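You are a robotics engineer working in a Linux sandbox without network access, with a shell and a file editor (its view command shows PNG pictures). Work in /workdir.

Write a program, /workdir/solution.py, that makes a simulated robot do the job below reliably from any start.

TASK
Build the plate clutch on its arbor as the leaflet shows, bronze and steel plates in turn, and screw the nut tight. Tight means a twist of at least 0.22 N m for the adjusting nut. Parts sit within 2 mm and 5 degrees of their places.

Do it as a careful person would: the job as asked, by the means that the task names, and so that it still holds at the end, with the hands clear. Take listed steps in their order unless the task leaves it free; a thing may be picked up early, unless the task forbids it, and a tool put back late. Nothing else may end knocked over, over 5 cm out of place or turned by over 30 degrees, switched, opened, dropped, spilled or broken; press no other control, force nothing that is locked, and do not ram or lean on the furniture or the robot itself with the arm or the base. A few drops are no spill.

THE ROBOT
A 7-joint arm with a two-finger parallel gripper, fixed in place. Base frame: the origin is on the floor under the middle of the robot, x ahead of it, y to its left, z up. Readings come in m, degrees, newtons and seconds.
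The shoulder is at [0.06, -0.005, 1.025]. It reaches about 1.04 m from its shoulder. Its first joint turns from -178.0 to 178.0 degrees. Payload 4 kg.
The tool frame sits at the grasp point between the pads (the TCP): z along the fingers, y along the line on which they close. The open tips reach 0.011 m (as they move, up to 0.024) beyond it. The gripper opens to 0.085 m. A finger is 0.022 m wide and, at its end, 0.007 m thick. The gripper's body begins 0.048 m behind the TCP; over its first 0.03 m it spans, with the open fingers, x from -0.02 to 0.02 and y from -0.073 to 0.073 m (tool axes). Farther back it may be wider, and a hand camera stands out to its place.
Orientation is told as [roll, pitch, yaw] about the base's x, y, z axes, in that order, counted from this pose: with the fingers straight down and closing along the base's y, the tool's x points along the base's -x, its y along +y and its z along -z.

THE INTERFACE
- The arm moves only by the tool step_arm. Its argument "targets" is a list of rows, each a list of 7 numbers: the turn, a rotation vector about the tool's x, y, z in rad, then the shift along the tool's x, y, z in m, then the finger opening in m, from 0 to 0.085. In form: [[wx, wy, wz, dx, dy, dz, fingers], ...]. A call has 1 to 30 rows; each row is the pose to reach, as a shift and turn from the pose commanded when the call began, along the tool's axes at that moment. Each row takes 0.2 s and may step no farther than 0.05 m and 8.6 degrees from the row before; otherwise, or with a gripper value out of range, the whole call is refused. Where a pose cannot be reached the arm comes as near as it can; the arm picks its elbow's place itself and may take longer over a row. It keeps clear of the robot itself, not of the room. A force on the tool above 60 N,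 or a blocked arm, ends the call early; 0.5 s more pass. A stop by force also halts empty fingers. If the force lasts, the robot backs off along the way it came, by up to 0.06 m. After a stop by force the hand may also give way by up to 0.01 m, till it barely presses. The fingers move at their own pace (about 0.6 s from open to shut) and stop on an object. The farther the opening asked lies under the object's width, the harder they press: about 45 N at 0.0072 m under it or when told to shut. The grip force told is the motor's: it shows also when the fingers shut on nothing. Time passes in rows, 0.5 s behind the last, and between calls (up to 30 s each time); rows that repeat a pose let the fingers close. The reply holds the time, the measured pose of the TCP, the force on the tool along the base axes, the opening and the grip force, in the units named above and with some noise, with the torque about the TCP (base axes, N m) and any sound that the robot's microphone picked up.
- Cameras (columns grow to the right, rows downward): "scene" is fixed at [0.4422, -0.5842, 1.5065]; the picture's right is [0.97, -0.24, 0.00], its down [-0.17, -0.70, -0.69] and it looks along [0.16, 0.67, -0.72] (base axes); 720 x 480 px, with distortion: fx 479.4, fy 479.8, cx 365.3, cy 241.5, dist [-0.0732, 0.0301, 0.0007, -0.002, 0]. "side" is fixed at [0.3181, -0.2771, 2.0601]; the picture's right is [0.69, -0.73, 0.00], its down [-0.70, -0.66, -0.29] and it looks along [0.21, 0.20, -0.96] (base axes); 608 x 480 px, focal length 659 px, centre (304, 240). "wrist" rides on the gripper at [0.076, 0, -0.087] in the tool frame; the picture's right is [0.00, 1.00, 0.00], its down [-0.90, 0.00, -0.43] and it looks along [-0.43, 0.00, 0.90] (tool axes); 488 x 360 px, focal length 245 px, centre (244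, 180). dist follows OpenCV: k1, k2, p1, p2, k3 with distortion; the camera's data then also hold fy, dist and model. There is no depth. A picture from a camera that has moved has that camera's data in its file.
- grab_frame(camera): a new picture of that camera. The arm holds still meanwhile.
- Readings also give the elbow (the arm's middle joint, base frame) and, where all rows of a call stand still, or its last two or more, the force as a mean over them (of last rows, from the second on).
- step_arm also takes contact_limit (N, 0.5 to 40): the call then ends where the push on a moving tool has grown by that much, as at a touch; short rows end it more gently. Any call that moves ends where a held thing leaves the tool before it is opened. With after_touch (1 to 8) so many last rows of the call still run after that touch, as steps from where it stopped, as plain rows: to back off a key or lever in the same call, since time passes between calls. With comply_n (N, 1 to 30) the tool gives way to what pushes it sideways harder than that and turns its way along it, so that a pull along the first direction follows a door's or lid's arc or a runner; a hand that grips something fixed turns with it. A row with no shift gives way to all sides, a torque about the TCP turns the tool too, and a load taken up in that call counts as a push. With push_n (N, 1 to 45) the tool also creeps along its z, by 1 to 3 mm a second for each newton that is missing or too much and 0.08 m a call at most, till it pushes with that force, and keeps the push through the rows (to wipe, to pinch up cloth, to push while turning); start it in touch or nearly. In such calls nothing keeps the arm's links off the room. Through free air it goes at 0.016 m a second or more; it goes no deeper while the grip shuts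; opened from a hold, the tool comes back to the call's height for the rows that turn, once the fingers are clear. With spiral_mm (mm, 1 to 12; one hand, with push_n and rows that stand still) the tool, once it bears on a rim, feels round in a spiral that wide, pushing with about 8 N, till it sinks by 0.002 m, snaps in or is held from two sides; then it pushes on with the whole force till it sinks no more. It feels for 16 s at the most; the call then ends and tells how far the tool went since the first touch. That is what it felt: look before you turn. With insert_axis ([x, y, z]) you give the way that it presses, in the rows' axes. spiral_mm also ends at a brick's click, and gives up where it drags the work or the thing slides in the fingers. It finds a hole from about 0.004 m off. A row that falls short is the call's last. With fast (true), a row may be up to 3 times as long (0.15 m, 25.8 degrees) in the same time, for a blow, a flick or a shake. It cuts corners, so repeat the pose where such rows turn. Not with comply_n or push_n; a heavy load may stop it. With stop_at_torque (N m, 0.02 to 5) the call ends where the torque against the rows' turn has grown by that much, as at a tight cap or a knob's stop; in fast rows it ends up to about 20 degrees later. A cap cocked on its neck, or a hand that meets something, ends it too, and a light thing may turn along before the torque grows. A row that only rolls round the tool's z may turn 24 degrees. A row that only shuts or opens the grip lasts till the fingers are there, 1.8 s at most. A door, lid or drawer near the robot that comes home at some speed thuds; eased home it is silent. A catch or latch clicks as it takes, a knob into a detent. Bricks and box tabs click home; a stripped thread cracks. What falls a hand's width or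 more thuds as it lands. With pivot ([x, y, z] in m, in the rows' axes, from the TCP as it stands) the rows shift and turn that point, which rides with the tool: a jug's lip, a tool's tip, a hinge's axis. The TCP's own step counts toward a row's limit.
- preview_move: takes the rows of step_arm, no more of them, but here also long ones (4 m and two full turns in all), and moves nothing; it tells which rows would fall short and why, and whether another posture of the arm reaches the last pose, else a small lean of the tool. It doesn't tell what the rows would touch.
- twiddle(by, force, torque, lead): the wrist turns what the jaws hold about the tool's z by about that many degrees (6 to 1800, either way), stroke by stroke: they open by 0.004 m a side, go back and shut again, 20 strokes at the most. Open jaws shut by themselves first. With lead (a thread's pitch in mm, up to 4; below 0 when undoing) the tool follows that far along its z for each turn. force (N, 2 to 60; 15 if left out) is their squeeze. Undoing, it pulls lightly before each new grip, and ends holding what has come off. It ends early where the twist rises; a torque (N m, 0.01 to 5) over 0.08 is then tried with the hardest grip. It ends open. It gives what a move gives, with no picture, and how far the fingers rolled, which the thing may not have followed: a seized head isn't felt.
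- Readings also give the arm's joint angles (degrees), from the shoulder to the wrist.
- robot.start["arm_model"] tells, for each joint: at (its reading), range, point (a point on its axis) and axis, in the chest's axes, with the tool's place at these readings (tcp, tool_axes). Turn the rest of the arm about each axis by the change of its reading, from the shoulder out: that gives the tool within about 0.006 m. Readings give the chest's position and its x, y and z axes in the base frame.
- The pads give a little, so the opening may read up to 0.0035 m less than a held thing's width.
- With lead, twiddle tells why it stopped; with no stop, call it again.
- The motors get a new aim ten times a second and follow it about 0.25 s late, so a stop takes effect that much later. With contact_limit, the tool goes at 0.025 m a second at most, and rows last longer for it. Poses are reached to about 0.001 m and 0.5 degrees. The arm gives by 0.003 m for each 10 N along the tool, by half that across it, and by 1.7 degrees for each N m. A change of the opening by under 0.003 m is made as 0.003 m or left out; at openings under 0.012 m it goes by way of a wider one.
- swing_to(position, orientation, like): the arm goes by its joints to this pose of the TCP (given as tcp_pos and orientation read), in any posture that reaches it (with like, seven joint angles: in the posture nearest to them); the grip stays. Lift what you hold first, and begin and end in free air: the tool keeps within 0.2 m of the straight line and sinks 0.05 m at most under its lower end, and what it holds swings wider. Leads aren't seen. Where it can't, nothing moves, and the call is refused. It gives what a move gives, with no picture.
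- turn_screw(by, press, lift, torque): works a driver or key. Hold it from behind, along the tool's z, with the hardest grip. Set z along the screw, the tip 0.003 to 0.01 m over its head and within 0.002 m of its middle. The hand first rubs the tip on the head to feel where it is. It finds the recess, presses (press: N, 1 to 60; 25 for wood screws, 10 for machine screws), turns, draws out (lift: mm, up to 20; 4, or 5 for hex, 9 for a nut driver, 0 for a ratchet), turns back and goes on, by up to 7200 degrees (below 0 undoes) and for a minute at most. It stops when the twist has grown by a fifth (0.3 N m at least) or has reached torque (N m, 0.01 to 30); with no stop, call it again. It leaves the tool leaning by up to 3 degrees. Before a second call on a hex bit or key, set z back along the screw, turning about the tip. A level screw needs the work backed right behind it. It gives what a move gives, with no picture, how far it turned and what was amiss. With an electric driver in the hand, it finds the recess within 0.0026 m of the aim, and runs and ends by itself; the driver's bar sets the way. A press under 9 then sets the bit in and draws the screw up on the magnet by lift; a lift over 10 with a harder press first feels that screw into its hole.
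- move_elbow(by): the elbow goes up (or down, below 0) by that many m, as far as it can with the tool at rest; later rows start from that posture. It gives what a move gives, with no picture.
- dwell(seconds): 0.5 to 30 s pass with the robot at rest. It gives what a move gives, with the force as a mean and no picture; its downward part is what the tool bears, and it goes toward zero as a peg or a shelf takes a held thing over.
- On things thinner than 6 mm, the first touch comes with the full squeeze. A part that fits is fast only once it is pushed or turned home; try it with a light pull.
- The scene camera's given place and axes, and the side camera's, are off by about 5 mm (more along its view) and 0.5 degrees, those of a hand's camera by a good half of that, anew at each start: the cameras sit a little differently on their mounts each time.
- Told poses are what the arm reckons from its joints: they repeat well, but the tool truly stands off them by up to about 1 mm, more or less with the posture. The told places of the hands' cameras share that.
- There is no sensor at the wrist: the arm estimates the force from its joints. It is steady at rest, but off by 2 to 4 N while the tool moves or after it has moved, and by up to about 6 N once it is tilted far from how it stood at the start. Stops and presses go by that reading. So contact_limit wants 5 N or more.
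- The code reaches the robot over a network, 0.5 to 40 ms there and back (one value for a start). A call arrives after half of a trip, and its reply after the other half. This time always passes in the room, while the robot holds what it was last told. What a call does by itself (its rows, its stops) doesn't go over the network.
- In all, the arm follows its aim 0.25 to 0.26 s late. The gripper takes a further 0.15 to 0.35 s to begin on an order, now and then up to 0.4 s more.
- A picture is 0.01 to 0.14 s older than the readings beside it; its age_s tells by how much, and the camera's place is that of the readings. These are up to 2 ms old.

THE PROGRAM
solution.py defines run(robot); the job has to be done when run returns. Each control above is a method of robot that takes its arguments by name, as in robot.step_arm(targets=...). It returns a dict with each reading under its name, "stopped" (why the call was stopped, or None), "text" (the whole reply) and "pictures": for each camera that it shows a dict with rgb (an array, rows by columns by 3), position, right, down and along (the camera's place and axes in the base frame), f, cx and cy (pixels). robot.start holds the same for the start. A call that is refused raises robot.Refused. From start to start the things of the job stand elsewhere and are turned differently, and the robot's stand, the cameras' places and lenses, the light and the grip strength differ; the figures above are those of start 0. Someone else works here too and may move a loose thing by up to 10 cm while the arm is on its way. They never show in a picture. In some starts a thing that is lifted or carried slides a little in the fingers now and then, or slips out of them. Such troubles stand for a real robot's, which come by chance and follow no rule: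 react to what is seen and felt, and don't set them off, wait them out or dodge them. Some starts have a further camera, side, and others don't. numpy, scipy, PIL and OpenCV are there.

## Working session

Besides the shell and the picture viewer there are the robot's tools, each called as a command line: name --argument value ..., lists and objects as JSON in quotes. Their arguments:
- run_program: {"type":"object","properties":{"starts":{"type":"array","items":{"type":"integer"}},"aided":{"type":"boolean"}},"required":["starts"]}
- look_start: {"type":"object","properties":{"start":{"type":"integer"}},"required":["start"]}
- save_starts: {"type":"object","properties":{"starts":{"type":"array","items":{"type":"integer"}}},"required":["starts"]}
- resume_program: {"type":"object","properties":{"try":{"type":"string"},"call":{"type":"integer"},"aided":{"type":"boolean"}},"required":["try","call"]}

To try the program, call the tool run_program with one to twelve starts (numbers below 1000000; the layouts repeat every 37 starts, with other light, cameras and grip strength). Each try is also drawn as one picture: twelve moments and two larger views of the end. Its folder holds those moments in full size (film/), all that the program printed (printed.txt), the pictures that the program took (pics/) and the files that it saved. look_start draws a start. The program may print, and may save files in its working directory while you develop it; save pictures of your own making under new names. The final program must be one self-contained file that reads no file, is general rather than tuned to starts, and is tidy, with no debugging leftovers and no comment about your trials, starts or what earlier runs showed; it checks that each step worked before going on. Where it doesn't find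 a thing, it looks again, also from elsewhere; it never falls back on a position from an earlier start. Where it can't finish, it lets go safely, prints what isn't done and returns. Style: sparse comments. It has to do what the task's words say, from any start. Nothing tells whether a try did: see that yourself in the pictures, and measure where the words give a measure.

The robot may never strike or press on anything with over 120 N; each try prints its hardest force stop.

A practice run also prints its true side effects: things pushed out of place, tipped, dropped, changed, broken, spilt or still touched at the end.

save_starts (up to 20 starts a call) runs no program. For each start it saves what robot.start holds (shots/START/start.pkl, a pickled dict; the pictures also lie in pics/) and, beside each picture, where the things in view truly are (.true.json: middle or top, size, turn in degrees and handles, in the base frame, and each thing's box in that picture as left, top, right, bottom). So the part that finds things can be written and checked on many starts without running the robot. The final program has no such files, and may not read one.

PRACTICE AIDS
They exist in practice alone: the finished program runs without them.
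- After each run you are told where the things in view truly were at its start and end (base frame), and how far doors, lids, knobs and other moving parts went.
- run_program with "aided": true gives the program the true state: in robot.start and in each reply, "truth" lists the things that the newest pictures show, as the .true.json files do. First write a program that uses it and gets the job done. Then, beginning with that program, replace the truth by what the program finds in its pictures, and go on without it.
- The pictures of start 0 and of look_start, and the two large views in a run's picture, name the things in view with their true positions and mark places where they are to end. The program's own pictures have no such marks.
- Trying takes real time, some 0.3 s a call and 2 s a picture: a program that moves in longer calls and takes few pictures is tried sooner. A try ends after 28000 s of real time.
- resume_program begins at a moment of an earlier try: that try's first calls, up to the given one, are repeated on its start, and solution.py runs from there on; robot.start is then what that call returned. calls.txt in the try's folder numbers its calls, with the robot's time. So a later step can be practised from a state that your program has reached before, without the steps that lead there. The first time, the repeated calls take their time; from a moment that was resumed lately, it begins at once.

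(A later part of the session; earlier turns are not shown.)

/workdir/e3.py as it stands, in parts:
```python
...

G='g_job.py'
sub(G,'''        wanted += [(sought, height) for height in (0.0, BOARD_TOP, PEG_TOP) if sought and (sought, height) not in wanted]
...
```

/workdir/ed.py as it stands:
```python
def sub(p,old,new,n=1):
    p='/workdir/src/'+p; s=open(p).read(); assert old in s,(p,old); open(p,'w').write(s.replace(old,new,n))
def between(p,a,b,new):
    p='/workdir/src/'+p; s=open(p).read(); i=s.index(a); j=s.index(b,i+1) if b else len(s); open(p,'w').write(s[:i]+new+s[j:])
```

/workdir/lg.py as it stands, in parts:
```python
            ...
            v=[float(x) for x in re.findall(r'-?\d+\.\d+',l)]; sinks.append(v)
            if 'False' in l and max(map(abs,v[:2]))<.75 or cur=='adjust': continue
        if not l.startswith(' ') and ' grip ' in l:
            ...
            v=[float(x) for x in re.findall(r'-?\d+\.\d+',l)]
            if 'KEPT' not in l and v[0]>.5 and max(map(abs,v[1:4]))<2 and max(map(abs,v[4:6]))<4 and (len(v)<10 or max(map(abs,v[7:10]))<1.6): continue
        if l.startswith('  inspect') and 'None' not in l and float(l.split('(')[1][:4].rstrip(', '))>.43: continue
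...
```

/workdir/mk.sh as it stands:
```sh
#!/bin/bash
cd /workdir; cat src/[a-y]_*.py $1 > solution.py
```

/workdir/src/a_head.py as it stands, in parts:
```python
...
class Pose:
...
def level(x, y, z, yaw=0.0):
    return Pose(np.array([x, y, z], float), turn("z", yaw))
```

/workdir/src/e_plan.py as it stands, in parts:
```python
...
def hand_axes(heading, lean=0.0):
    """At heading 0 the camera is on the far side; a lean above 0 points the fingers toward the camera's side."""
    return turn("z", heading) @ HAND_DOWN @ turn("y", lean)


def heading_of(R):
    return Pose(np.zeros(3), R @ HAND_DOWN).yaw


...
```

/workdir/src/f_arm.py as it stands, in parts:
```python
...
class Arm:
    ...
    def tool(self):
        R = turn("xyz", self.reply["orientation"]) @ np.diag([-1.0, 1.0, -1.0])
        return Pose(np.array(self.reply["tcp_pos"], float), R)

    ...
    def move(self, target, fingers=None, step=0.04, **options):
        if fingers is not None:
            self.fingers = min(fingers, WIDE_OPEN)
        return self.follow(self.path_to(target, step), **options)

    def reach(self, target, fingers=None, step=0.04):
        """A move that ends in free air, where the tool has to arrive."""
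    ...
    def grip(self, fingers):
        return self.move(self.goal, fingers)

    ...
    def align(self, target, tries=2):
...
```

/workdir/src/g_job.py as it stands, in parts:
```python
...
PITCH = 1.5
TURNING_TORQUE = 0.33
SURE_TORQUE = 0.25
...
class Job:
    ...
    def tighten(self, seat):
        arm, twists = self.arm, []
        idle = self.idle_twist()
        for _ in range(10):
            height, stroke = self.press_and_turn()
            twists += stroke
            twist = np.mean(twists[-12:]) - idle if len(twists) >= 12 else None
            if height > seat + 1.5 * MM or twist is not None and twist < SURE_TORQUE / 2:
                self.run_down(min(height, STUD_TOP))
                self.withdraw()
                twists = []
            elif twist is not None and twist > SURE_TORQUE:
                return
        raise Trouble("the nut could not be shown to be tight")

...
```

resume_program --try "030_start25" --call 517 --aided true

```text
start 25: the program ran to its end; ended at 774 s after 123 calls; force stops 0; side effects: none; picture: runs/031_start25/film.png
truly, at the start (base frame, m): clutch washer middle [0.538, 0.13, 0.761], turned -90.0 degrees; clutch drum middle [0.539, -0.357, 0.762], turned -66.0 degrees; clutch hub middle [0.534, -0.06, 0.756], turned 9.0 degrees; bronze clutch plate middle [0.63, 0.15, 0.761], turned -90.0 degrees; steel clutch plate middle [0.63, -0.34, 0.761], turned -73.0 degrees; bronze clutch plate middle [0.63, 0.058, 0.761], turned -68.0 degrees; steel clutch plate middle [0.63, -0.425, 0.761], turned -39.0 degrees; bronze clutch plate middle [0.722, 0.15, 0.761], turned -46.0 degrees; steel clutch plate middle [0.72, -0.34, 0.761], turned -5.0 degrees; bronze clutch plate middle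 [0.722, 0.058, 0.761], turned -24.0 degrees; pressure plate middle [0.738, -0.196, 0.745], turned 164.0 degrees; thrust collar middle [0.72, -0.425, 0.761], turned -90.0 degrees; adjusting nut middle [0.637, -0.209, 0.747], turned 30.0 degrees
truly, at the end (base frame, m): clutch washer middle [0.675, -0.14, 0.764], turned -92.0 degrees; clutch drum middle [0.675, -0.14, 0.788], turned -93.0 degrees; clutch hub middle [0.675, -0.14, 0.794], turned 25.0 degrees; bronze clutch plate middle [0.676, -0.14, 0.788], turned -94.0 degrees; steel clutch plate middle [0.675, -0.14, 0.784], turned -94.0 degrees; bronze clutch plate middle [0.676, -0.14, 0.78], turned -94.0 degrees; steel clutch plate middle [0.675, -0.14, 0.792], turned -34.0 degrees; bronze clutch plate middle [0.675, -0.14, 0.803], turned -95.0 degrees; steel clutch plate middle [0.675, -0.14, 0.799], turned 25.0 degrees; bronze clutch plate middle [0.675, -0.14, 0.796], turned -5.0 degrees; pressure plate middle [0.675, -0.14, 0.811], turned -159.0 degrees; thrust collar middle [0.675, -0.14, 0.818], turned -132.0 degrees; adjusting nut middle [0.675, -0.14, 0.828], turned -176.0 degrees; clutch leaflet middle [0.974, -0.069, 0.873], turned -76.0 degrees
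-2/-142.0/0.29 -5/-145.0/0.45 -8/-148.0/0.48 -11/-150.0/0.28 -14/-154.0/0.48 -17/-156.0/0.48 -20/-159.0/0.46 -23/-161.0/0.46
-19/-161.0/-0.33 -13/-155.0/-0.38 -7/-149.0/-0.23 -1/-143.0/-0.19 5/-137.0/-0.27 11/-132.0/-0.20 17/-126.0/-0.10 24/-120.0/-0.19 29/-114.0/-0.10 36/-107.0/-0.04 41/-102.0/-0.11 48/-95.0/-0.18 54/-89.0/-0.12 60/-83.0/-0.06
57/-86.0/0.13 54/-89.0/0.19 51/-92.0/0.16 48/-95.0/0.19 46/-98.0/0.14 43/-101.0/0.21 39/-104.0/0.18 37/-106.0/0.18 33/-109.0/0.25 31/-112.0/0.18 27/-115.0/0.22 24/-118.0/0.17 22/-121.0/0.27 18/-124.0/0.22 16/-126.0/0.32 13/-129.0/0.34 10/-132.0/0.41 6/-136.0/0.47 4/-138.0/0.47 1/-141.0/0.43 -3/-144.0/0.44 -5/-147.0/0.32 -8/-149.0/0.33 -11/-152.0/0.50 -14/-155.0/0.29 -17/-158.0/0.52 -20/-160.0/0.45 -23/-163.0/0.40 -26/-166.0/0.50 -29/-168.0/0.58 -32/-171.0/0.45 -35/-173.0/0.50 -38/-176.0/0.50 -41/-176.0/0.48 -45/-176.0/0.45 -47/-176.0/0.49
```

```bash
cd /workdir && cat > tail_t.py <<'EOF'

def run(robot):
    job = Job(robot); arm = job.arm
    r = robot.grab_frame(camera='wrist')
    c = [t['centre'] for t in r['truth'] if t['name']=='adjusting nut'][0]
    def nut():
        r = robot.grab_frame(camera='wrist')
        return [t['yaw'] for t in r['truth'] if t['name']=='adjusting nut'][0]
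    arm.reach(Pose(np.array([c[0], c[1], 0.9]), hand_axes(0)), 0.05)
    arm.align(Pose(np.array([c[0], c[1], 0.8475]), hand_axes(0)))
    def go(tag, groups, a, n=8):
        out = []
        for g in range(groups):
            m = []
            for k in range(n):
                arm.move(arm.goal @ level(0, 0, 0, a)); m.append(arm.reply['moment'][2])
            out.append('%.0f/%s/%.2f' % (heading_of(arm.tool.R), nut(), np.mean(m)))
        print(tag, ' '.join(out))
    go('idle fwd', 2, 2, 12); go('idle back', 2, -2, 12)
    arm.grip(0); print(arm.reply['gripper_force'])
    go('fwd', 2, 2)
    go('back', 10, -2)
    go('fwd', 12, 2)
    arm.grip(.05)
EOF
./mk.sh tail_t.py
```

```text
(no output)
```

resume_program --try "030_start29" --call 568 --aided true

```text
start 29: the program ran to its end; ended at 1027 s after 273 calls; force stops 0; side effects: none; picture: runs/032_start29/film.png
truly, at the start (base frame, m): clutch washer middle [0.588, 0.33, 0.761], turned -90.0 degrees; clutch drum middle [0.616, 0.047, 0.762], turned 32.0 degrees; clutch hub middle [0.62, 0.174, 0.756], turned 143.0 degrees; bronze clutch plate middle [0.68, 0.35, 0.761], turned -90.0 degrees; steel clutch plate middle [0.68, -0.14, 0.761], turned -73.0 degrees; bronze clutch plate middle [0.68, 0.258, 0.761], turned -68.0 degrees; steel clutch plate middle [0.68, -0.225, 0.761], turned -39.0 degrees; bronze clutch plate middle [0.772, 0.35, 0.761], turned -46.0 degrees; steel clutch plate middle [0.77, -0.14, 0.761], turned -5.0 degrees; bronze clutch plate middle [0.772, 0.258, 0.761], turned -24.0 degrees; pressure plate middle [0.764, -0.018, 0.745], turned 121.0 degrees; thrust collar middle [0.77, -0.225, 0.761], turned -90.0 degrees; adjusting nut middle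 [0.701, -0.303, 0.747], turned -124.0 degrees
truly, at the end (base frame, m): clutch washer middle [0.725, 0.06, 0.764], turned -94.0 degrees; clutch drum middle [0.725, 0.06, 0.788], turned 86.0 degrees; clutch hub middle [0.725, 0.06, 0.794], turned 145.0 degrees; bronze clutch plate middle [0.725, 0.06, 0.788], turned -95.0 degrees; steel clutch plate middle [0.725, 0.059, 0.784], turned -95.0 degrees; bronze clutch plate middle [0.726, 0.06, 0.78], turned -94.0 degrees; steel clutch plate middle [0.725, 0.06, 0.792], turned -36.0 degrees; bronze clutch plate middle [0.725, 0.06, 0.803], turned -95.0 degrees; steel clutch plate middle [0.725, 0.06, 0.799], turned 25.0 degrees; bronze clutch plate middle [0.725, 0.06, 0.796], turned -5.0 degrees; pressure plate middle [0.725, 0.06, 0.811], turned -158.0 degrees; thrust collar middle [0.725, 0.061, 0.818], turned -144.0 degrees; adjusting nut middle [0.725, 0.06, 0.828], turned 59.0 degrees; clutch leaflet middle [1.034, 0.098, 0.873], turned -94.0 degrees
idle fwd -24/56.0/-0.04 -48/56.0/-0.08
idle back -24/56.0/-0.07 0/56.0/-0.05
23.8
fwd -16/55.0/0.18 -32/55.0/0.13
back -16/56.0/-0.29 -0/57.0/-0.24 16/58.0/-0.28 32/59.0/-0.32 48/60.0/-0.22 64/61.0/-0.28 79/63.0/-0.30 96/64.0/-0.18 111/65.0/-0.21 127/66.0/-0.23
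fwd 113/65.0/0.12 96/65.0/0.22 81/64.0/0.18 64/64.0/0.19 48/63.0/0.17 32/62.0/0.16 16/62.0/0.17 0/61.0/0.17 -16/61.0/0.14 -32/60.0/0.20 -48/59.0/0.22 -64/59.0/0.15
```

resume_program --try "030_start25" --call 517 --aided true

```text
start 25: the program ran to its end; ended at 905 s after 275 calls; force stops 0; side effects: none; picture: runs/033_start25/film.png
truly, at the start (base frame, m): clutch washer middle [0.538, 0.13, 0.761], turned -90.0 degrees; clutch drum middle [0.539, -0.357, 0.762], turned -66.0 degrees; clutch hub middle [0.534, -0.06, 0.756], turned 9.0 degrees; bronze clutch plate middle [0.63, 0.15, 0.761], turned -90.0 degrees; steel clutch plate middle [0.63, -0.34, 0.761], turned -73.0 degrees; bronze clutch plate middle [0.63, 0.058, 0.761], turned -68.0 degrees; steel clutch plate middle [0.63, -0.425, 0.761], turned -39.0 degrees; bronze clutch plate middle [0.722, 0.15, 0.761], turned -46.0 degrees; steel clutch plate middle [0.72, -0.34, 0.761], turned -5.0 degrees; bronze clutch plate middle [0.722, 0.058, 0.761], turned -24.0 degrees; pressure plate middle [0.738, -0.196, 0.745], turned 164.0 degrees; thrust collar middle [0.72, -0.425, 0.761], turned -90.0 degrees; adjusting nut middle [0.637, -0.209, 0.747], turned 30.0 degrees
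truly, at the end (base frame, m): clutch drum middle [0.675, -0.14, 0.788], turned -94.0 degrees; bronze clutch plate middle [0.676, -0.14, 0.788], turned -94.0 degrees; bronze clutch plate middle [0.676, -0.14, 0.78], turned -94.0 degrees; bronze clutch plate middle [0.675, -0.14, 0.803], turned -95.0 degrees; bronze clutch plate middle [0.675, -0.14, 0.795], turned -5.0 degrees; pressure plate middle [0.675, -0.14, 0.811], turned -159.0 degrees; thrust collar middle [0.675, -0.14, 0.818], turned -132.0 degrees; adjusting nut middle [0.675, -0.14, 0.828], turned -180.0 degrees; clutch leaflet middle [0.974, -0.069, 0.873], turned -76.0 degrees
idle fwd -24/-140.0/0.06 -48/-140.0/-0.04
idle back -24/-140.0/-0.04 -0/-140.0/0.02
42.6
fwd -15/-154.0/0.42 -31/-165.0/0.44
back -17/-152.0/-0.19 -1/-137.0/-0.18 16/-121.0/-0.04 32/-106.0/-0.13 48/-90.0/-0.09 64/-74.0/-0.03 80/-58.0/-0.02 96/-42.0/0.00 112/-26.0/0.06 128/-10.0/0.03
fwd 112/-26.0/0.08 96/-42.0/0.18 80/-58.0/0.20 64/-74.0/0.15 48/-90.0/0.11 32/-106.0/0.18 17/-121.0/0.27 0/-137.0/0.36 -15/-151.0/0.48 -31/-158.0/0.47 -47/-171.0/0.47 -63/-180.0/0.49
```

```bash
cd /workdir && python3 - <<'EOF'
exec(open('ed.py').read())
sub('g_job.py','TURNING_TORQUE = 0.33','TURNING_TORQUE = 0.38')
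sub('g_job.py','''        for _ in range(10):
            height, stroke''','''        for _ in range(14):
            height, stroke''')
s=open('lg.py').read()
s=s.replace("max(map(abs,v[:2]))<.75","max(map(abs,v[:2]))<1.3").replace("max(map(abs,v[7:10]))<1.6","max(map(abs,v[7:9]))<1.6 and abs(v[9])<2.6").replace("max(map(abs,v[1:4]))<2 ","max(map(abs,v[1:4]))<3 ")
open('lg.py','w').write(s)
EOF
./mk.sh tail_log.py
```

```text
(no output)
```

run_program --starts '[31,32,33,34,35,36,37,38,39,40,41,42]' --aided true

```text
start 31: the program ran to its end; ended at 799 s after 509 calls; force stops 0; side effects: none; picture: runs/034_start31/film.png
truly, at the start (base frame, m): clutch washer middle [0.488, 0.13, 0.761], turned -90.0 degrees; clutch drum middle [0.526, -0.056, 0.762], turned 14.0 degrees; clutch hub middle [0.608, -0.212, 0.756], turned 145.0 degrees; bronze clutch plate middle [0.58, 0.15, 0.761], turned -90.0 degrees; steel clutch plate middle [0.58, -0.34, 0.761], turned -73.0 degrees; bronze clutch plate middle [0.58, 0.058, 0.761], turned -68.0 degrees; steel clutch plate middle [0.58, -0.425, 0.761], turned -39.0 degrees; bronze clutch plate middle [0.672, 0.15, 0.761], turned -46.0 degrees; steel clutch plate middle [0.67, -0.34, 0.761], turned -5.0 degrees; bronze clutch plate middle [0.672, 0.058, 0.761], turned -24.0 degrees; pressure plate middle [0.76, -0.207, 0.745], turned -123.0 degrees; thrust collar middle [0.67, -0.425, 0.761], turned -90.0 degrees; adjusting nut middle [0.715, -0.282, 0.747], turned 92.0 degrees
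truly, at the end (base frame, m): clutch washer middle [0.625, -0.14, 0.764], turned -93.0 degrees; clutch drum middle [0.625, -0.14, 0.788], turned -3.0 degrees; clutch hub middle [0.625, -0.14, 0.794], turned 90.0 degrees; bronze clutch plate middle [0.625, -0.139, 0.788], turned -93.0 degrees; steel clutch plate middle [0.625, -0.14, 0.784], turned -88.0 degrees; bronze clutch plate middle [0.625, -0.14, 0.78], turned -93.0 degrees; steel clutch plate middle [0.625, -0.14, 0.792], turned -29.0 degrees; bronze clutch plate middle [0.625, -0.14, 0.804], turned -94.0 degrees; steel clutch plate middle [0.625, -0.14, 0.8], turned -29.0 degrees; bronze clutch plate middle [0.625, -0.14, 0.796], turned -4.0 degrees; pressure plate middle [0.625, -0.14, 0.811], turned -153.0 degrees; thrust collar middle [0.625, -0.141, 0.818], turned -172.0 degrees; adjusting nut middle [0.625, -0.14, 0.828], turned -32.0 degrees; clutch leaflet middle [0.92, -0.075, 0.873], turned -88.0 degrees
drum: the fingers missed it
bronze plate: it slipped out of the fingers
The clutch is built and its nut is tight.

start 32: the program ran to its end; ended at 821 s after 564 calls; force stops 0; side effects: none; picture: runs/034_start32/film.png
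truly, at the start (base frame, m): clutch washer middle [0.438, 0.23, 0.761], turned -90.0 degrees; clutch drum middle [0.463, -0.028, 0.762], turned -100.0 degrees; clutch hub middle [0.693, -0.11, 0.756], turned 137.0 degrees; bronze clutch plate middle [0.53, 0.25, 0.761], turned -90.0 degrees; steel clutch plate middle [0.53, -0.24, 0.761], turned -73.0 degrees; bronze clutch plate middle [0.53, 0.158, 0.761], turned -68.0 degrees; steel clutch plate middle [0.53, -0.325, 0.761], turned -39.0 degrees; bronze clutch plate middle [0.622, 0.25, 0.761], turned -46.0 degrees; steel clutch plate middle [0.62, -0.24, 0.761], turned -5.0 degrees; bronze clutch plate middle [0.622, 0.158, 0.761], turned -24.0 degrees; pressure plate middle [0.548, -0.434, 0.745], turned 61.0 degrees; thrust collar middle [0.62, -0.325, 0.761], turned -90.0 degrees; adjusting nut middle [0.485, -0.142, 0.747], turned -113.0 degrees
truly, at the end (base frame, m): clutch washer middle [0.575, -0.04, 0.764], turned -90.0 degrees; clutch drum middle [0.575, -0.04, 0.788], turned -92.0 degrees; clutch hub middle [0.575, -0.04, 0.794], turned -152.0 degrees; bronze clutch plate middle [0.575, -0.04, 0.788], turned -92.0 degrees; steel clutch plate middle [0.575, -0.04, 0.784], turned -92.0 degrees; bronze clutch plate middle [0.575, -0.041, 0.78], turned -92.0 degrees; steel clutch plate middle [0.575, -0.04, 0.792], turned -32.0 degrees; bronze clutch plate middle [0.575, -0.04, 0.803], turned -92.0 degrees; steel clutch plate middle [0.575, -0.041, 0.799], turned -32.0 degrees; bronze clutch plate middle [0.575, -0.041, 0.796], turned -2.0 degrees; pressure plate middle [0.575, -0.041, 0.811], turned 147.0 degrees; thrust collar middle [0.575, -0.04, 0.818], turned 9.0 degrees; adjusting nut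 middle [0.575, -0.04, 0.828], turned 105.0 degrees; clutch leaflet middle [0.864, -0.097, 0.873], turned -87.0 degrees
bronze plate: it slipped out of the fingers
The clutch is built and its nut is tight.

start 33: the program ran to its end; ended at 747 s after 545 calls; force stops 0; side effects: none; picture: runs/034_start33/film.png
truly, at the start (base frame, m): clutch washer middle [0.588, 0.18, 0.761], turned -90.0 degrees; clutch drum middle [0.644, 0.003, 0.762], turned 36.0 degrees; clutch hub middle [0.593, 0.085, 0.756], turned 124.0 degrees; bronze clutch plate middle [0.68, 0.2, 0.761], turned -90.0 degrees; steel clutch plate middle [0.68, -0.29, 0.761], turned -73.0 degrees; bronze clutch plate middle [0.68, 0.108, 0.761], turned -68.0 degrees; steel clutch plate middle [0.68, -0.375, 0.761], turned -39.0 degrees; bronze clutch plate middle [0.772, 0.2, 0.761], turned -46.0 degrees; steel clutch plate middle [0.77, -0.29, 0.761], turned -5.0 degrees; bronze clutch plate middle [0.772, 0.108, 0.761], turned -24.0 degrees; pressure plate middle [0.598, -0.112, 0.745], turned -119.0 degrees; thrust collar middle [0.77, -0.375, 0.761], turned -90.0 degrees; adjusting nut middle [0.664, -0.221, 0.747], turned -164.0 degrees
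truly, at the end (base frame, m): clutch washer middle [0.725, -0.09, 0.764], turned -94.0 degrees; clutch drum middle [0.725, -0.09, 0.788], turned -7.0 degrees; clutch hub middle [0.725, -0.09, 0.794], turned 144.0 degrees; bronze clutch plate middle [0.726, -0.09, 0.788], turned -98.0 degrees; steel clutch plate middle [0.725, -0.09, 0.784], turned -97.0 degrees; bronze clutch plate middle [0.725, -0.09, 0.78], turned -97.0 degrees; steel clutch plate middle [0.725, -0.09, 0.791], turned -39.0 degrees; bronze clutch plate middle [0.725, -0.09, 0.803], turned -98.0 degrees; steel clutch plate middle [0.725, -0.09, 0.799], turned 21.0 degrees; bronze clutch plate middle [0.725, -0.09, 0.795], turned -97.0 degrees; pressure plate middle [0.725, -0.09, 0.811], turned -99.0 degrees; thrust collar middle [0.725, -0.091, 0.818], turned 113.0 degrees; adjusting nut middle [0.725, -0.09, 0.828], turned 33.0 degrees; clutch leaflet middle [0.946, -0.001, 0.873], turned -86.0 degrees
pressure plate: the fingers missed it
The clutch is built and its nut is tight.

start 34: the program ran to its end; ended at 711 s after 519 calls; force stops 0; side effects: none; picture: runs/034_start34/film.png
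truly, at the start (base frame, m): clutch washer middle [0.488, 0.23, 0.761], turned -90.0 degrees; clutch drum middle [0.723, -0.026, 0.762], turned 95.0 degrees; clutch hub middle [0.71, 0.082, 0.756], turned 7.0 degrees; bronze clutch plate middle [0.58, 0.25, 0.761], turned -90.0 degrees; steel clutch plate middle [0.58, -0.24, 0.761], turned -73.0 degrees; bronze clutch plate middle [0.58, 0.158, 0.761], turned -68.0 degrees; steel clutch plate middle [0.58, -0.325, 0.761], turned -39.0 degrees; bronze clutch plate middle [0.672, 0.25, 0.761], turned -46.0 degrees; steel clutch plate middle [0.67, -0.24, 0.761], turned -5.0 degrees; bronze clutch plate middle [0.672, 0.158, 0.761], turned -24.0 degrees; pressure plate middle [0.611, -0.13, 0.745], turned -138.0 degrees; thrust collar middle [0.67, -0.325, 0.761], turned -90.0 degrees; adjusting nut middle [0.522, -0.164, 0.747], turned -134.0 degrees
truly, at the end (base frame, m): clutch washer middle [0.625, -0.04, 0.764], turned -90.0 degrees; clutch drum middle [0.625, -0.04, 0.788], turned 180.0 degrees; clutch hub middle [0.625, -0.04, 0.794], turned -30.0 degrees; bronze clutch plate middle [0.625, -0.039, 0.788], turned -91.0 degrees; steel clutch plate middle [0.625, -0.04, 0.784], turned -90.0 degrees; bronze clutch plate middle [0.625, -0.04, 0.78], turned -91.0 degrees; steel clutch plate middle [0.625, -0.04, 0.792], turned -30.0 degrees; bronze clutch plate middle [0.625, -0.04, 0.803], turned -91.0 degrees; steel clutch plate middle [0.625, -0.04, 0.8], turned -31.0 degrees; bronze clutch plate middle [0.625, -0.039, 0.796], turned -1.0 degrees; pressure plate middle [0.625, -0.04, 0.811], turned 149.0 degrees; thrust collar middle [0.625, -0.041, 0.818], turned -91.0 degrees; adjusting nut middle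 [0.625, -0.04, 0.828], turned 93.0 degrees; clutch leaflet middle [0.921, -0.087, 0.873], turned -81.0 degrees
The clutch is built and its nut is tight.

start 35: the program ran to its end; ended at 647 s after 463 calls; force stops 0; side effects: none; picture: runs/034_start35/film.png
truly, at the start (base frame, m): clutch washer middle [0.438, 0.18, 0.761], turned -90.0 degrees; clutch drum middle [0.445, -0.065, 0.762], turned 77.0 degrees; clutch hub middle [0.372, -0.01, 0.756], turned 169.0 degrees; bronze clutch plate middle [0.53, 0.2, 0.761], turned -90.0 degrees; steel clutch plate middle [0.53, -0.29, 0.761], turned -73.0 degrees; bronze clutch plate middle [0.53, 0.108, 0.761], turned -68.0 degrees; steel clutch plate middle [0.53, -0.375, 0.761], turned -39.0 degrees; bronze clutch plate middle [0.622, 0.2, 0.761], turned -46.0 degrees; steel clutch plate middle [0.62, -0.29, 0.761], turned -5.0 degrees; bronze clutch plate middle [0.622, 0.108, 0.761], turned -24.0 degrees; pressure plate middle [0.647, -0.218, 0.745], turned 33.0 degrees; thrust collar middle [0.62, -0.375, 0.761], turned -90.0 degrees; adjusting nut middle [0.389, -0.345, 0.747], turned -60.0 degrees
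truly, at the end (base frame, m): clutch washer middle [0.575, -0.09, 0.764], turned -90.0 degrees; clutch drum middle [0.575, -0.09, 0.788], turned 90.0 degrees; clutch hub middle [0.575, -0.09, 0.794], turned -90.0 degrees; bronze clutch plate middle [0.575, -0.091, 0.788], turned -90.0 degrees; steel clutch plate middle [0.575, -0.09, 0.784], turned -90.0 degrees; bronze clutch plate middle [0.575, -0.091, 0.78], turned -90.0 degrees; steel clutch plate middle [0.575, -0.09, 0.792], turned -31.0 degrees; bronze clutch plate middle [0.575, -0.091, 0.803], turned -90.0 degrees; steel clutch plate middle [0.575, -0.09, 0.8], turned -31.0 degrees; bronze clutch plate middle [0.575, -0.091, 0.796], turned 0.0 degrees; pressure plate middle [0.576, -0.09, 0.811], turned 90.0 degrees; thrust collar middle [0.575, -0.09, 0.818], turned -91.0 degrees; adjusting nut middle [0.575, -0.09, 0.828], turned 169.0 degrees; clutch leaflet middle [0.857, -0.067, 0.873], turned -106.0 degrees
The clutch is built and its nut is tight.

start 36: the program ran to its end; ended at 793 s after 507 calls; force stops 0; side effects: none; picture: runs/034_start36/film.png
truly, at the start (base frame, m): clutch washer middle [0.488, 0.18, 0.761], turned -90.0 degrees; clutch drum middle [0.654, 0.012, 0.762], turned -17.0 degrees; clutch hub middle [0.805, 0.196, 0.756], turned -146.0 degrees; bronze clutch plate middle [0.58, 0.2, 0.761], turned -90.0 degrees; steel clutch plate middle [0.58, -0.29, 0.761], turned -73.0 degrees; bronze clutch plate middle [0.58, 0.108, 0.761], turned -68.0 degrees; steel clutch plate middle [0.58, -0.375, 0.761], turned -39.0 degrees; bronze clutch plate middle [0.672, 0.2, 0.761], turned -46.0 degrees; steel clutch plate middle [0.67, -0.29, 0.761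], turned -5.0 degrees; bronze clutch plate middle [0.672, 0.108, 0.761], turned -24.0 degrees; pressure plate middle [0.677, -0.459, 0.745], turned 134.0 degrees; thrust collar middle [0.67, -0.375, 0.761], turned -90.0 degrees; adjusting nut middle [0.529, -0.07, 0.747], turned -165.0 degrees; gear spacer middle [0.545, -0.6, 0.748], turned -90.0 degrees; flanged bush middle [0.625, -0.57, 0.751], turned -90.0 degrees
truly, at the end (base frame, m): clutch washer middle [0.625, -0.09, 0.764], turned -92.0 degrees; clutch drum middle [0.625, -0.09, 0.788], turned -3.0 degrees; clutch hub middle [0.625, -0.09, 0.794], turned -154.0 degrees; bronze clutch plate middle [0.626, -0.09, 0.788], turned -93.0 degrees; steel clutch plate middle [0.625, -0.09, 0.784], turned -94.0 degrees; bronze clutch plate middle [0.626, -0.09, 0.78], turned -93.0 degrees; steel clutch plate middle [0.625, -0.09, 0.792], turned -34.0 degrees; bronze clutch plate middle [0.625, -0.09, 0.803], turned -94.0 degrees; steel clutch plate middle [0.625, -0.09, 0.8], turned -34.0 degrees; bronze clutch plate middle [0.625, -0.09, 0.796], turned -4.0 degrees; pressure plate middle [0.625, -0.09, 0.811], turned 84.0 degrees; thrust collar middle [0.625, -0.09, 0.818], turned 171.0 degrees; adjusting nut middle [0.625, -0.09, 0.828], turned 60.0 degrees; clutch leaflet middle [0.924, -0.061, 0.873], turned -102.0 degrees
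pressure plate: the fingers missed it
The clutch is built and its nut is tight.

start 37: the program ran to its end; ended at 800 s after 631 calls; force stops 0; side effects: none; picture: runs/034_start37/film.png
truly, at the start (base frame, m): clutch washer middle [0.538, 0.28, 0.761], turned -90.0 degrees; clutch drum middle [0.525, 0.022, 0.762], turned -113.0 degrees; clutch hub middle [0.53, 0.122, 0.756], turned -15.0 degrees; bronze clutch plate middle [0.63, 0.3, 0.761], turned -90.0 degrees; steel clutch plate middle [0.63, -0.19, 0.761], turned -73.0 degrees; bronze clutch plate middle [0.63, 0.208, 0.761], turned -68.0 degrees; steel clutch plate middle [0.63, -0.275, 0.761], turned -39.0 degrees; bronze clutch plate middle [0.722, 0.3, 0.761], turned -46.0 degrees; steel clutch plate middle [0.72, -0.19, 0.761], turned -5.0 degrees; bronze clutch plate middle [0.722, 0.208, 0.761], turned -24.0 degrees; pressure plate middle [0.558, -0.076, 0.745], turned -16.0 degrees; thrust collar middle [0.72, -0.275, 0.761], turned -90.0 degrees; adjusting nut middle [0.765, -0.084, 0.747], turned -64.0 degrees; gear spacer middle [0.595, -0.5, 0.748], turned -90.0 degrees; flanged bush middle [0.675, -0.47, 0.751], turned -90.0 degrees; short gear shaft middle [0.755, -0.477, 0.78], turned -90.0 degrees
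truly, at the end (base frame, m): clutch washer middle [0.675, 0.01, 0.764], turned -91.0 degrees; clutch drum middle [0.675, 0.01, 0.788], turned -91.0 degrees; clutch hub middle [0.675, 0.01, 0.794], turned -32.0 degrees; bronze clutch plate middle [0.675, 0.009, 0.788], turned -91.0 degrees; steel clutch plate middle [0.675, 0.01, 0.784], turned -92.0 degrees; bronze clutch plate middle [0.675, 0.01, 0.78], turned -91.0 degrees; steel clutch plate middle [0.675, 0.01, 0.792], turned -31.0 degrees; bronze clutch plate middle [0.675, 0.01, 0.804], turned -92.0 degrees; steel clutch plate middle [0.676, 0.01, 0.8], turned -32.0 degrees; bronze clutch plate middle [0.675, 0.01, 0.796], turned -2.0 degrees; pressure plate middle [0.675, 0.01, 0.811], turned -33.0 degrees; thrust collar middle [0.676, 0.01, 0.818], turned 32.0 degrees; adjusting nut middle [0.675, 0.01, 0.828], turned -160.0 degrees; clutch leaflet middle [0.955, 0.052, 0.873], turned -83.0 degrees
The clutch is built and its nut is tight.

start 38: the program ran to its end; ended at 662 s after 489 calls; force stops 0; side effects: none; picture: runs/034_start38/film.png
truly, at the start (base frame, m): clutch washer middle [0.588, 0.33, 0.761], turned -90.0 degrees; clutch drum middle [0.612, 0.059, 0.762], turned -83.0 degrees; clutch hub middle [0.58, 0.394, 0.756], turned -139.0 degrees; bronze clutch plate middle [0.68, 0.35, 0.761], turned -90.0 degrees; steel clutch plate middle [0.68, -0.14, 0.761], turned -73.0 degrees; bronze clutch plate middle [0.68, 0.258, 0.761], turned -68.0 degrees; steel clutch plate middle [0.68, -0.225, 0.761], turned -39.0 degrees; bronze clutch plate middle [0.772, 0.35, 0.761], turned -46.0 degrees; steel clutch plate middle [0.77, -0.14, 0.761], turned -5.0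 degrees; bronze clutch plate middle [0.772, 0.258, 0.761], turned -24.0 degrees; pressure plate middle [0.578, 0.175, 0.745], turned -139.0 degrees; thrust collar middle [0.77, -0.225, 0.761], turned -90.0 degrees; adjusting nut middle [0.744, -0.062, 0.747], turned 138.0 degrees
truly, at the end (base frame, m): clutch washer middle [0.725, 0.06, 0.764], turned -90.0 degrees; clutch drum middle [0.725, 0.06, 0.788], turned -91.0 degrees; clutch hub middle [0.725, 0.06, 0.794], turned -152.0 degrees; bronze clutch plate middle [0.725, 0.059, 0.788], turned -92.0 degrees; steel clutch plate middle [0.725, 0.059, 0.784], turned -92.0 degrees; bronze clutch plate middle [0.726, 0.059, 0.78], turned -91.0 degrees; steel clutch plate middle [0.725, 0.06, 0.792], turned -32.0 degrees; bronze clutch plate middle [0.725, 0.06, 0.804], turned -92.0 degrees; steel clutch plate middle [0.725, 0.06, 0.8], turned -33.0 degrees; bronze clutch plate middle [0.725, 0.059, 0.796], turned -2.0 degrees; pressure plate middle [0.725, 0.06, 0.811], turned -153.0 degrees; thrust collar middle [0.726, 0.059, 0.819], turned -96.0 degrees; adjusting nut middle [0.725, 0.06, 0.828], turned 35.0 degrees; clutch leaflet middle [1.021, 0.126, 0.873], turned -78.0 degrees
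The clutch is built and its nut is tight.

start 39: the program ran to its end; ended at 704 s after 483 calls; force stops 0; side effects: none; picture: runs/034_start39/film.png
truly, at the start (base frame, m): clutch washer middle [0.488, 0.23, 0.761], turned -90.0 degrees; clutch drum middle [0.517, -0.028, 0.762], turned -18.0 degrees; clutch hub middle [0.702, -0.087, 0.756], turned -33.0 degrees; bronze clutch plate middle [0.58, 0.25, 0.761], turned -90.0 degrees; steel clutch plate middle [0.58, -0.24, 0.761], turned -73.0 degrees; bronze clutch plate middle [0.58, 0.158, 0.761], turned -68.0 degrees; steel clutch plate middle [0.58, -0.325, 0.761], turned -39.0 degrees; bronze clutch plate middle [0.672, 0.25, 0.761], turned -46.0 degrees; steel clutch plate middle [0.67, -0.24, 0.761], turned -5.0 degrees; bronze clutch plate middle [0.672, 0.158, 0.761], turned -24.0 degrees; pressure plate middle [0.557, -0.377, 0.745], turned 161.0 degrees; thrust collar middle [0.67, -0.325, 0.761], turned -90.0 degrees; adjusting nut middle [0.502, -0.143, 0.747], turned 128.0 degrees
truly, at the end (base frame, m): clutch washer middle [0.625, -0.04, 0.764], turned -94.0 degrees; clutch drum middle [0.625, -0.04, 0.788], turned -96.0 degrees; clutch hub middle [0.625, -0.04, 0.794], turned -35.0 degrees; bronze clutch plate middle [0.625, -0.04, 0.788], turned -97.0 degrees; steel clutch plate middle [0.625, -0.04, 0.784], turned -98.0 degrees; bronze clutch plate middle [0.625, -0.041, 0.78], turned -97.0 degrees; steel clutch plate middle [0.625, -0.04, 0.792], turned -38.0 degrees; bronze clutch plate middle [0.625, -0.04, 0.804], turned -98.0 degrees; steel clutch plate middle [0.625, -0.04, 0.8], turned -38.0 degrees; bronze clutch plate middle [0.625, -0.041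, 0.796], turned -7.0 degrees; pressure plate middle [0.625, -0.04, 0.811], turned -39.0 degrees; thrust collar middle [0.625, -0.041, 0.818], turned 143.0 degrees; adjusting nut middle [0.625, -0.04, 0.828], turned -36.0 degrees; clutch leaflet middle [0.926, -0.005, 0.873], turned -100.0 degrees
bronze plate: it slipped out of the fingers
The clutch is built and its nut is tight.

start 40: the program ran to its end; ended at 680 s after 470 calls; force stops 0; side effects: none; picture: runs/034_start40/film.png
truly, at the start (base frame, m): clutch washer middle [0.488, 0.18, 0.761], turned -90.0 degrees; clutch drum middle [0.705, -0.059, 0.762], turned 118.0 degrees; clutch hub middle [0.568, -0.224, 0.756], turned -102.0 degrees; bronze clutch plate middle [0.58, 0.2, 0.761], turned -90.0 degrees; steel clutch plate middle [0.58, -0.29, 0.761], turned -73.0 degrees; bronze clutch plate middle [0.58, 0.108, 0.761], turned -68.0 degrees; steel clutch plate middle [0.58, -0.375, 0.761], turned -39.0 degrees; bronze clutch plate middle [0.672, 0.2, 0.761], turned -46.0 degrees; steel clutch plate middle [0.67, -0.29, 0.761], turned -5.0 degrees; bronze clutch plate middle [0.672, 0.108, 0.761], turned -24.0 degrees; pressure plate middle [0.521, -0.062, 0.745], turned -105.0 degrees; thrust collar middle [0.67, -0.375, 0.761], turned -90.0 degrees; adjusting nut middle [0.522, -0.464, 0.747], turned 63.0 degrees; clutch leaflet middle [0.92, -0.056, 0.873], turned -98.0 degrees
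truly, at the end (base frame, m): clutch washer middle [0.625, -0.09, 0.764], turned -92.0 degrees; clutch drum middle [0.625, -0.09, 0.788], turned 87.0 degrees; clutch hub middle [0.625, -0.09, 0.794], turned -94.0 degrees; bronze clutch plate middle [0.625, -0.091, 0.788], turned -94.0 degrees; steel clutch plate middle [0.625, -0.09, 0.784], turned -93.0 degrees; bronze clutch plate middle [0.625, -0.091, 0.78], turned -93.0 degrees; steel clutch plate middle [0.625, -0.09, 0.792], turned -33.0 degrees; bronze clutch plate middle [0.625, -0.09, 0.804], turned -94.0 degrees; steel clutch plate middle [0.625, -0.09, 0.8], turned -34.0 degrees; bronze clutch plate middle [0.625, -0.091, 0.796], turned -4.0 degrees; pressure plate middle [0.625, -0.09, 0.811], turned -96.0 degrees; thrust collar middle [0.625, -0.09, 0.818], turned -138.0 degrees; adjusting nut middle [0.625, -0.09, 0.828], turned -86.0 degrees; clutch leaflet middle [0.92, -0.056, 0.873], turned -98.0 degrees
The clutch is built and its nut is tight.

start 41: the program ran to its end; ended at 746 s after 582 calls; force stops 0; side effects: none; picture: runs/034_start41/film.png
truly, at the start (base frame, m): clutch washer middle [0.538, 0.28, 0.761], turned -90.0 degrees; clutch drum middle [0.555, 0.118, 0.762], turned -72.0 degrees; clutch hub middle [0.805, 0.179, 0.756], turned 61.0 degrees; bronze clutch plate middle [0.63, 0.3, 0.761], turned -90.0 degrees; steel clutch plate middle [0.63, -0.19, 0.761], turned -73.0 degrees; bronze clutch plate middle [0.63, 0.208, 0.761], turned -68.0 degrees; steel clutch plate middle [0.63, -0.275, 0.761], turned -39.0 degrees; bronze clutch plate middle [0.722, 0.3, 0.761], turned -46.0 degrees; steel clutch plate middle [0.72, -0.19, 0.761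], turned -5.0 degrees; bronze clutch plate middle [0.722, 0.208, 0.761], turned -24.0 degrees; pressure plate middle [0.524, -0.238, 0.745], turned 31.0 degrees; thrust collar middle [0.72, -0.275, 0.761], turned -90.0 degrees; adjusting nut middle [0.759, -0.101, 0.747], turned -53.0 degrees
truly, at the end (base frame, m): clutch washer middle [0.675, 0.01, 0.764], turned -90.0 degrees; clutch drum middle [0.675, 0.01, 0.788], turned -90.0 degrees; clutch hub middle [0.675, 0.01, 0.794], turned 90.0 degrees; bronze clutch plate middle [0.675, 0.01, 0.788], turned -90.0 degrees; steel clutch plate middle [0.675, 0.009, 0.784], turned -90.0 degrees; bronze clutch plate middle [0.675, 0.01, 0.78], turned -90.0 degrees; steel clutch plate middle [0.675, 0.01, 0.792], turned -30.0 degrees; bronze clutch plate middle [0.675, 0.01, 0.804], turned -90.0 degrees; steel clutch plate middle [0.675, 0.01, 0.8], turned -31.0 degrees; bronze clutch plate middle [0.675, 0.01, 0.796], turned 0.0 degrees; pressure plate middle [0.676, 0.01, 0.811], turned 30.0 degrees; thrust collar middle [0.675, 0.01, 0.819], turned -90.0 degrees; adjusting nut middle [0.6, 0.111, 0.747], turned 127.0 degrees; clutch leaflet middle [0.953, 0.126, 0.873], turned -91.0 degrees
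drum: it slipped out of the fingers
adjusting nut: it slipped out of the fingers
adjusting nut: it slipped out of the fingers
Stopped: the adjusting nut could not be put on. Not done: adjusting nut.

start 42: the program ran to its end; ended at 686 s after 493 calls; force stops 0; side effects: none; picture: runs/034_start42/film.png
truly, at the start (base frame, m): clutch washer middle [0.438, 0.33, 0.761], turned -90.0 degrees; clutch drum middle [0.538, -0.062, 0.762], turned 95.0 degrees; clutch hub middle [0.58, 0.134, 0.756], turned 63.0 degrees; bronze clutch plate middle [0.53, 0.35, 0.761], turned -90.0 degrees; steel clutch plate middle [0.53, -0.14, 0.761], turned -73.0 degrees; bronze clutch plate middle [0.53, 0.258, 0.761], turned -68.0 degrees; steel clutch plate middle [0.53, -0.225, 0.761], turned -39.0 degrees; bronze clutch plate middle [0.622, 0.35, 0.761], turned -46.0 degrees; steel clutch plate middle [0.62, -0.14, 0.761], turned -5.0 degrees; bronze clutch plate middle [0.622, 0.258, 0.761], turned -24.0 degrees; pressure plate middle [0.508, 0.074, 0.745], turned 150.0 degrees; thrust collar middle [0.62, -0.225, 0.761], turned -90.0 degrees; adjusting nut middle [0.434, -0.272, 0.747], turned -116.0 degrees
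truly, at the end (base frame, m): clutch washer middle [0.575, 0.06, 0.764], turned -91.0 degrees; clutch drum middle [0.575, 0.06, 0.788], turned 89.0 degrees; clutch hub middle [0.575, 0.06, 0.794], turned 149.0 degrees; bronze clutch plate middle [0.575, 0.061, 0.788], turned -91.0 degrees; steel clutch plate middle [0.575, 0.06, 0.784], turned -91.0 degrees; bronze clutch plate middle [0.575, 0.059, 0.78], turned -91.0 degrees; steel clutch plate middle [0.576, 0.06, 0.792], turned -32.0 degrees; bronze clutch plate middle [0.575, 0.059, 0.804], turned -92.0 degrees; steel clutch plate middle [0.575, 0.06, 0.8], turned -31.0 degrees; bronze clutch plate middle [0.575, 0.06, 0.796], turned -92.0 degrees; pressure plate middle [0.575, 0.06, 0.811], turned 148.0 degrees; thrust collar middle [0.576, 0.06, 0.818], turned 88.0 degrees; adjusting nut middle [0.575, 0.06, 0.828], turned 74.0 degrees; clutch leaflet middle [0.818, 0.072, 0.873], turned -91.0 degrees
The clutch is built and its nut is tight.
```

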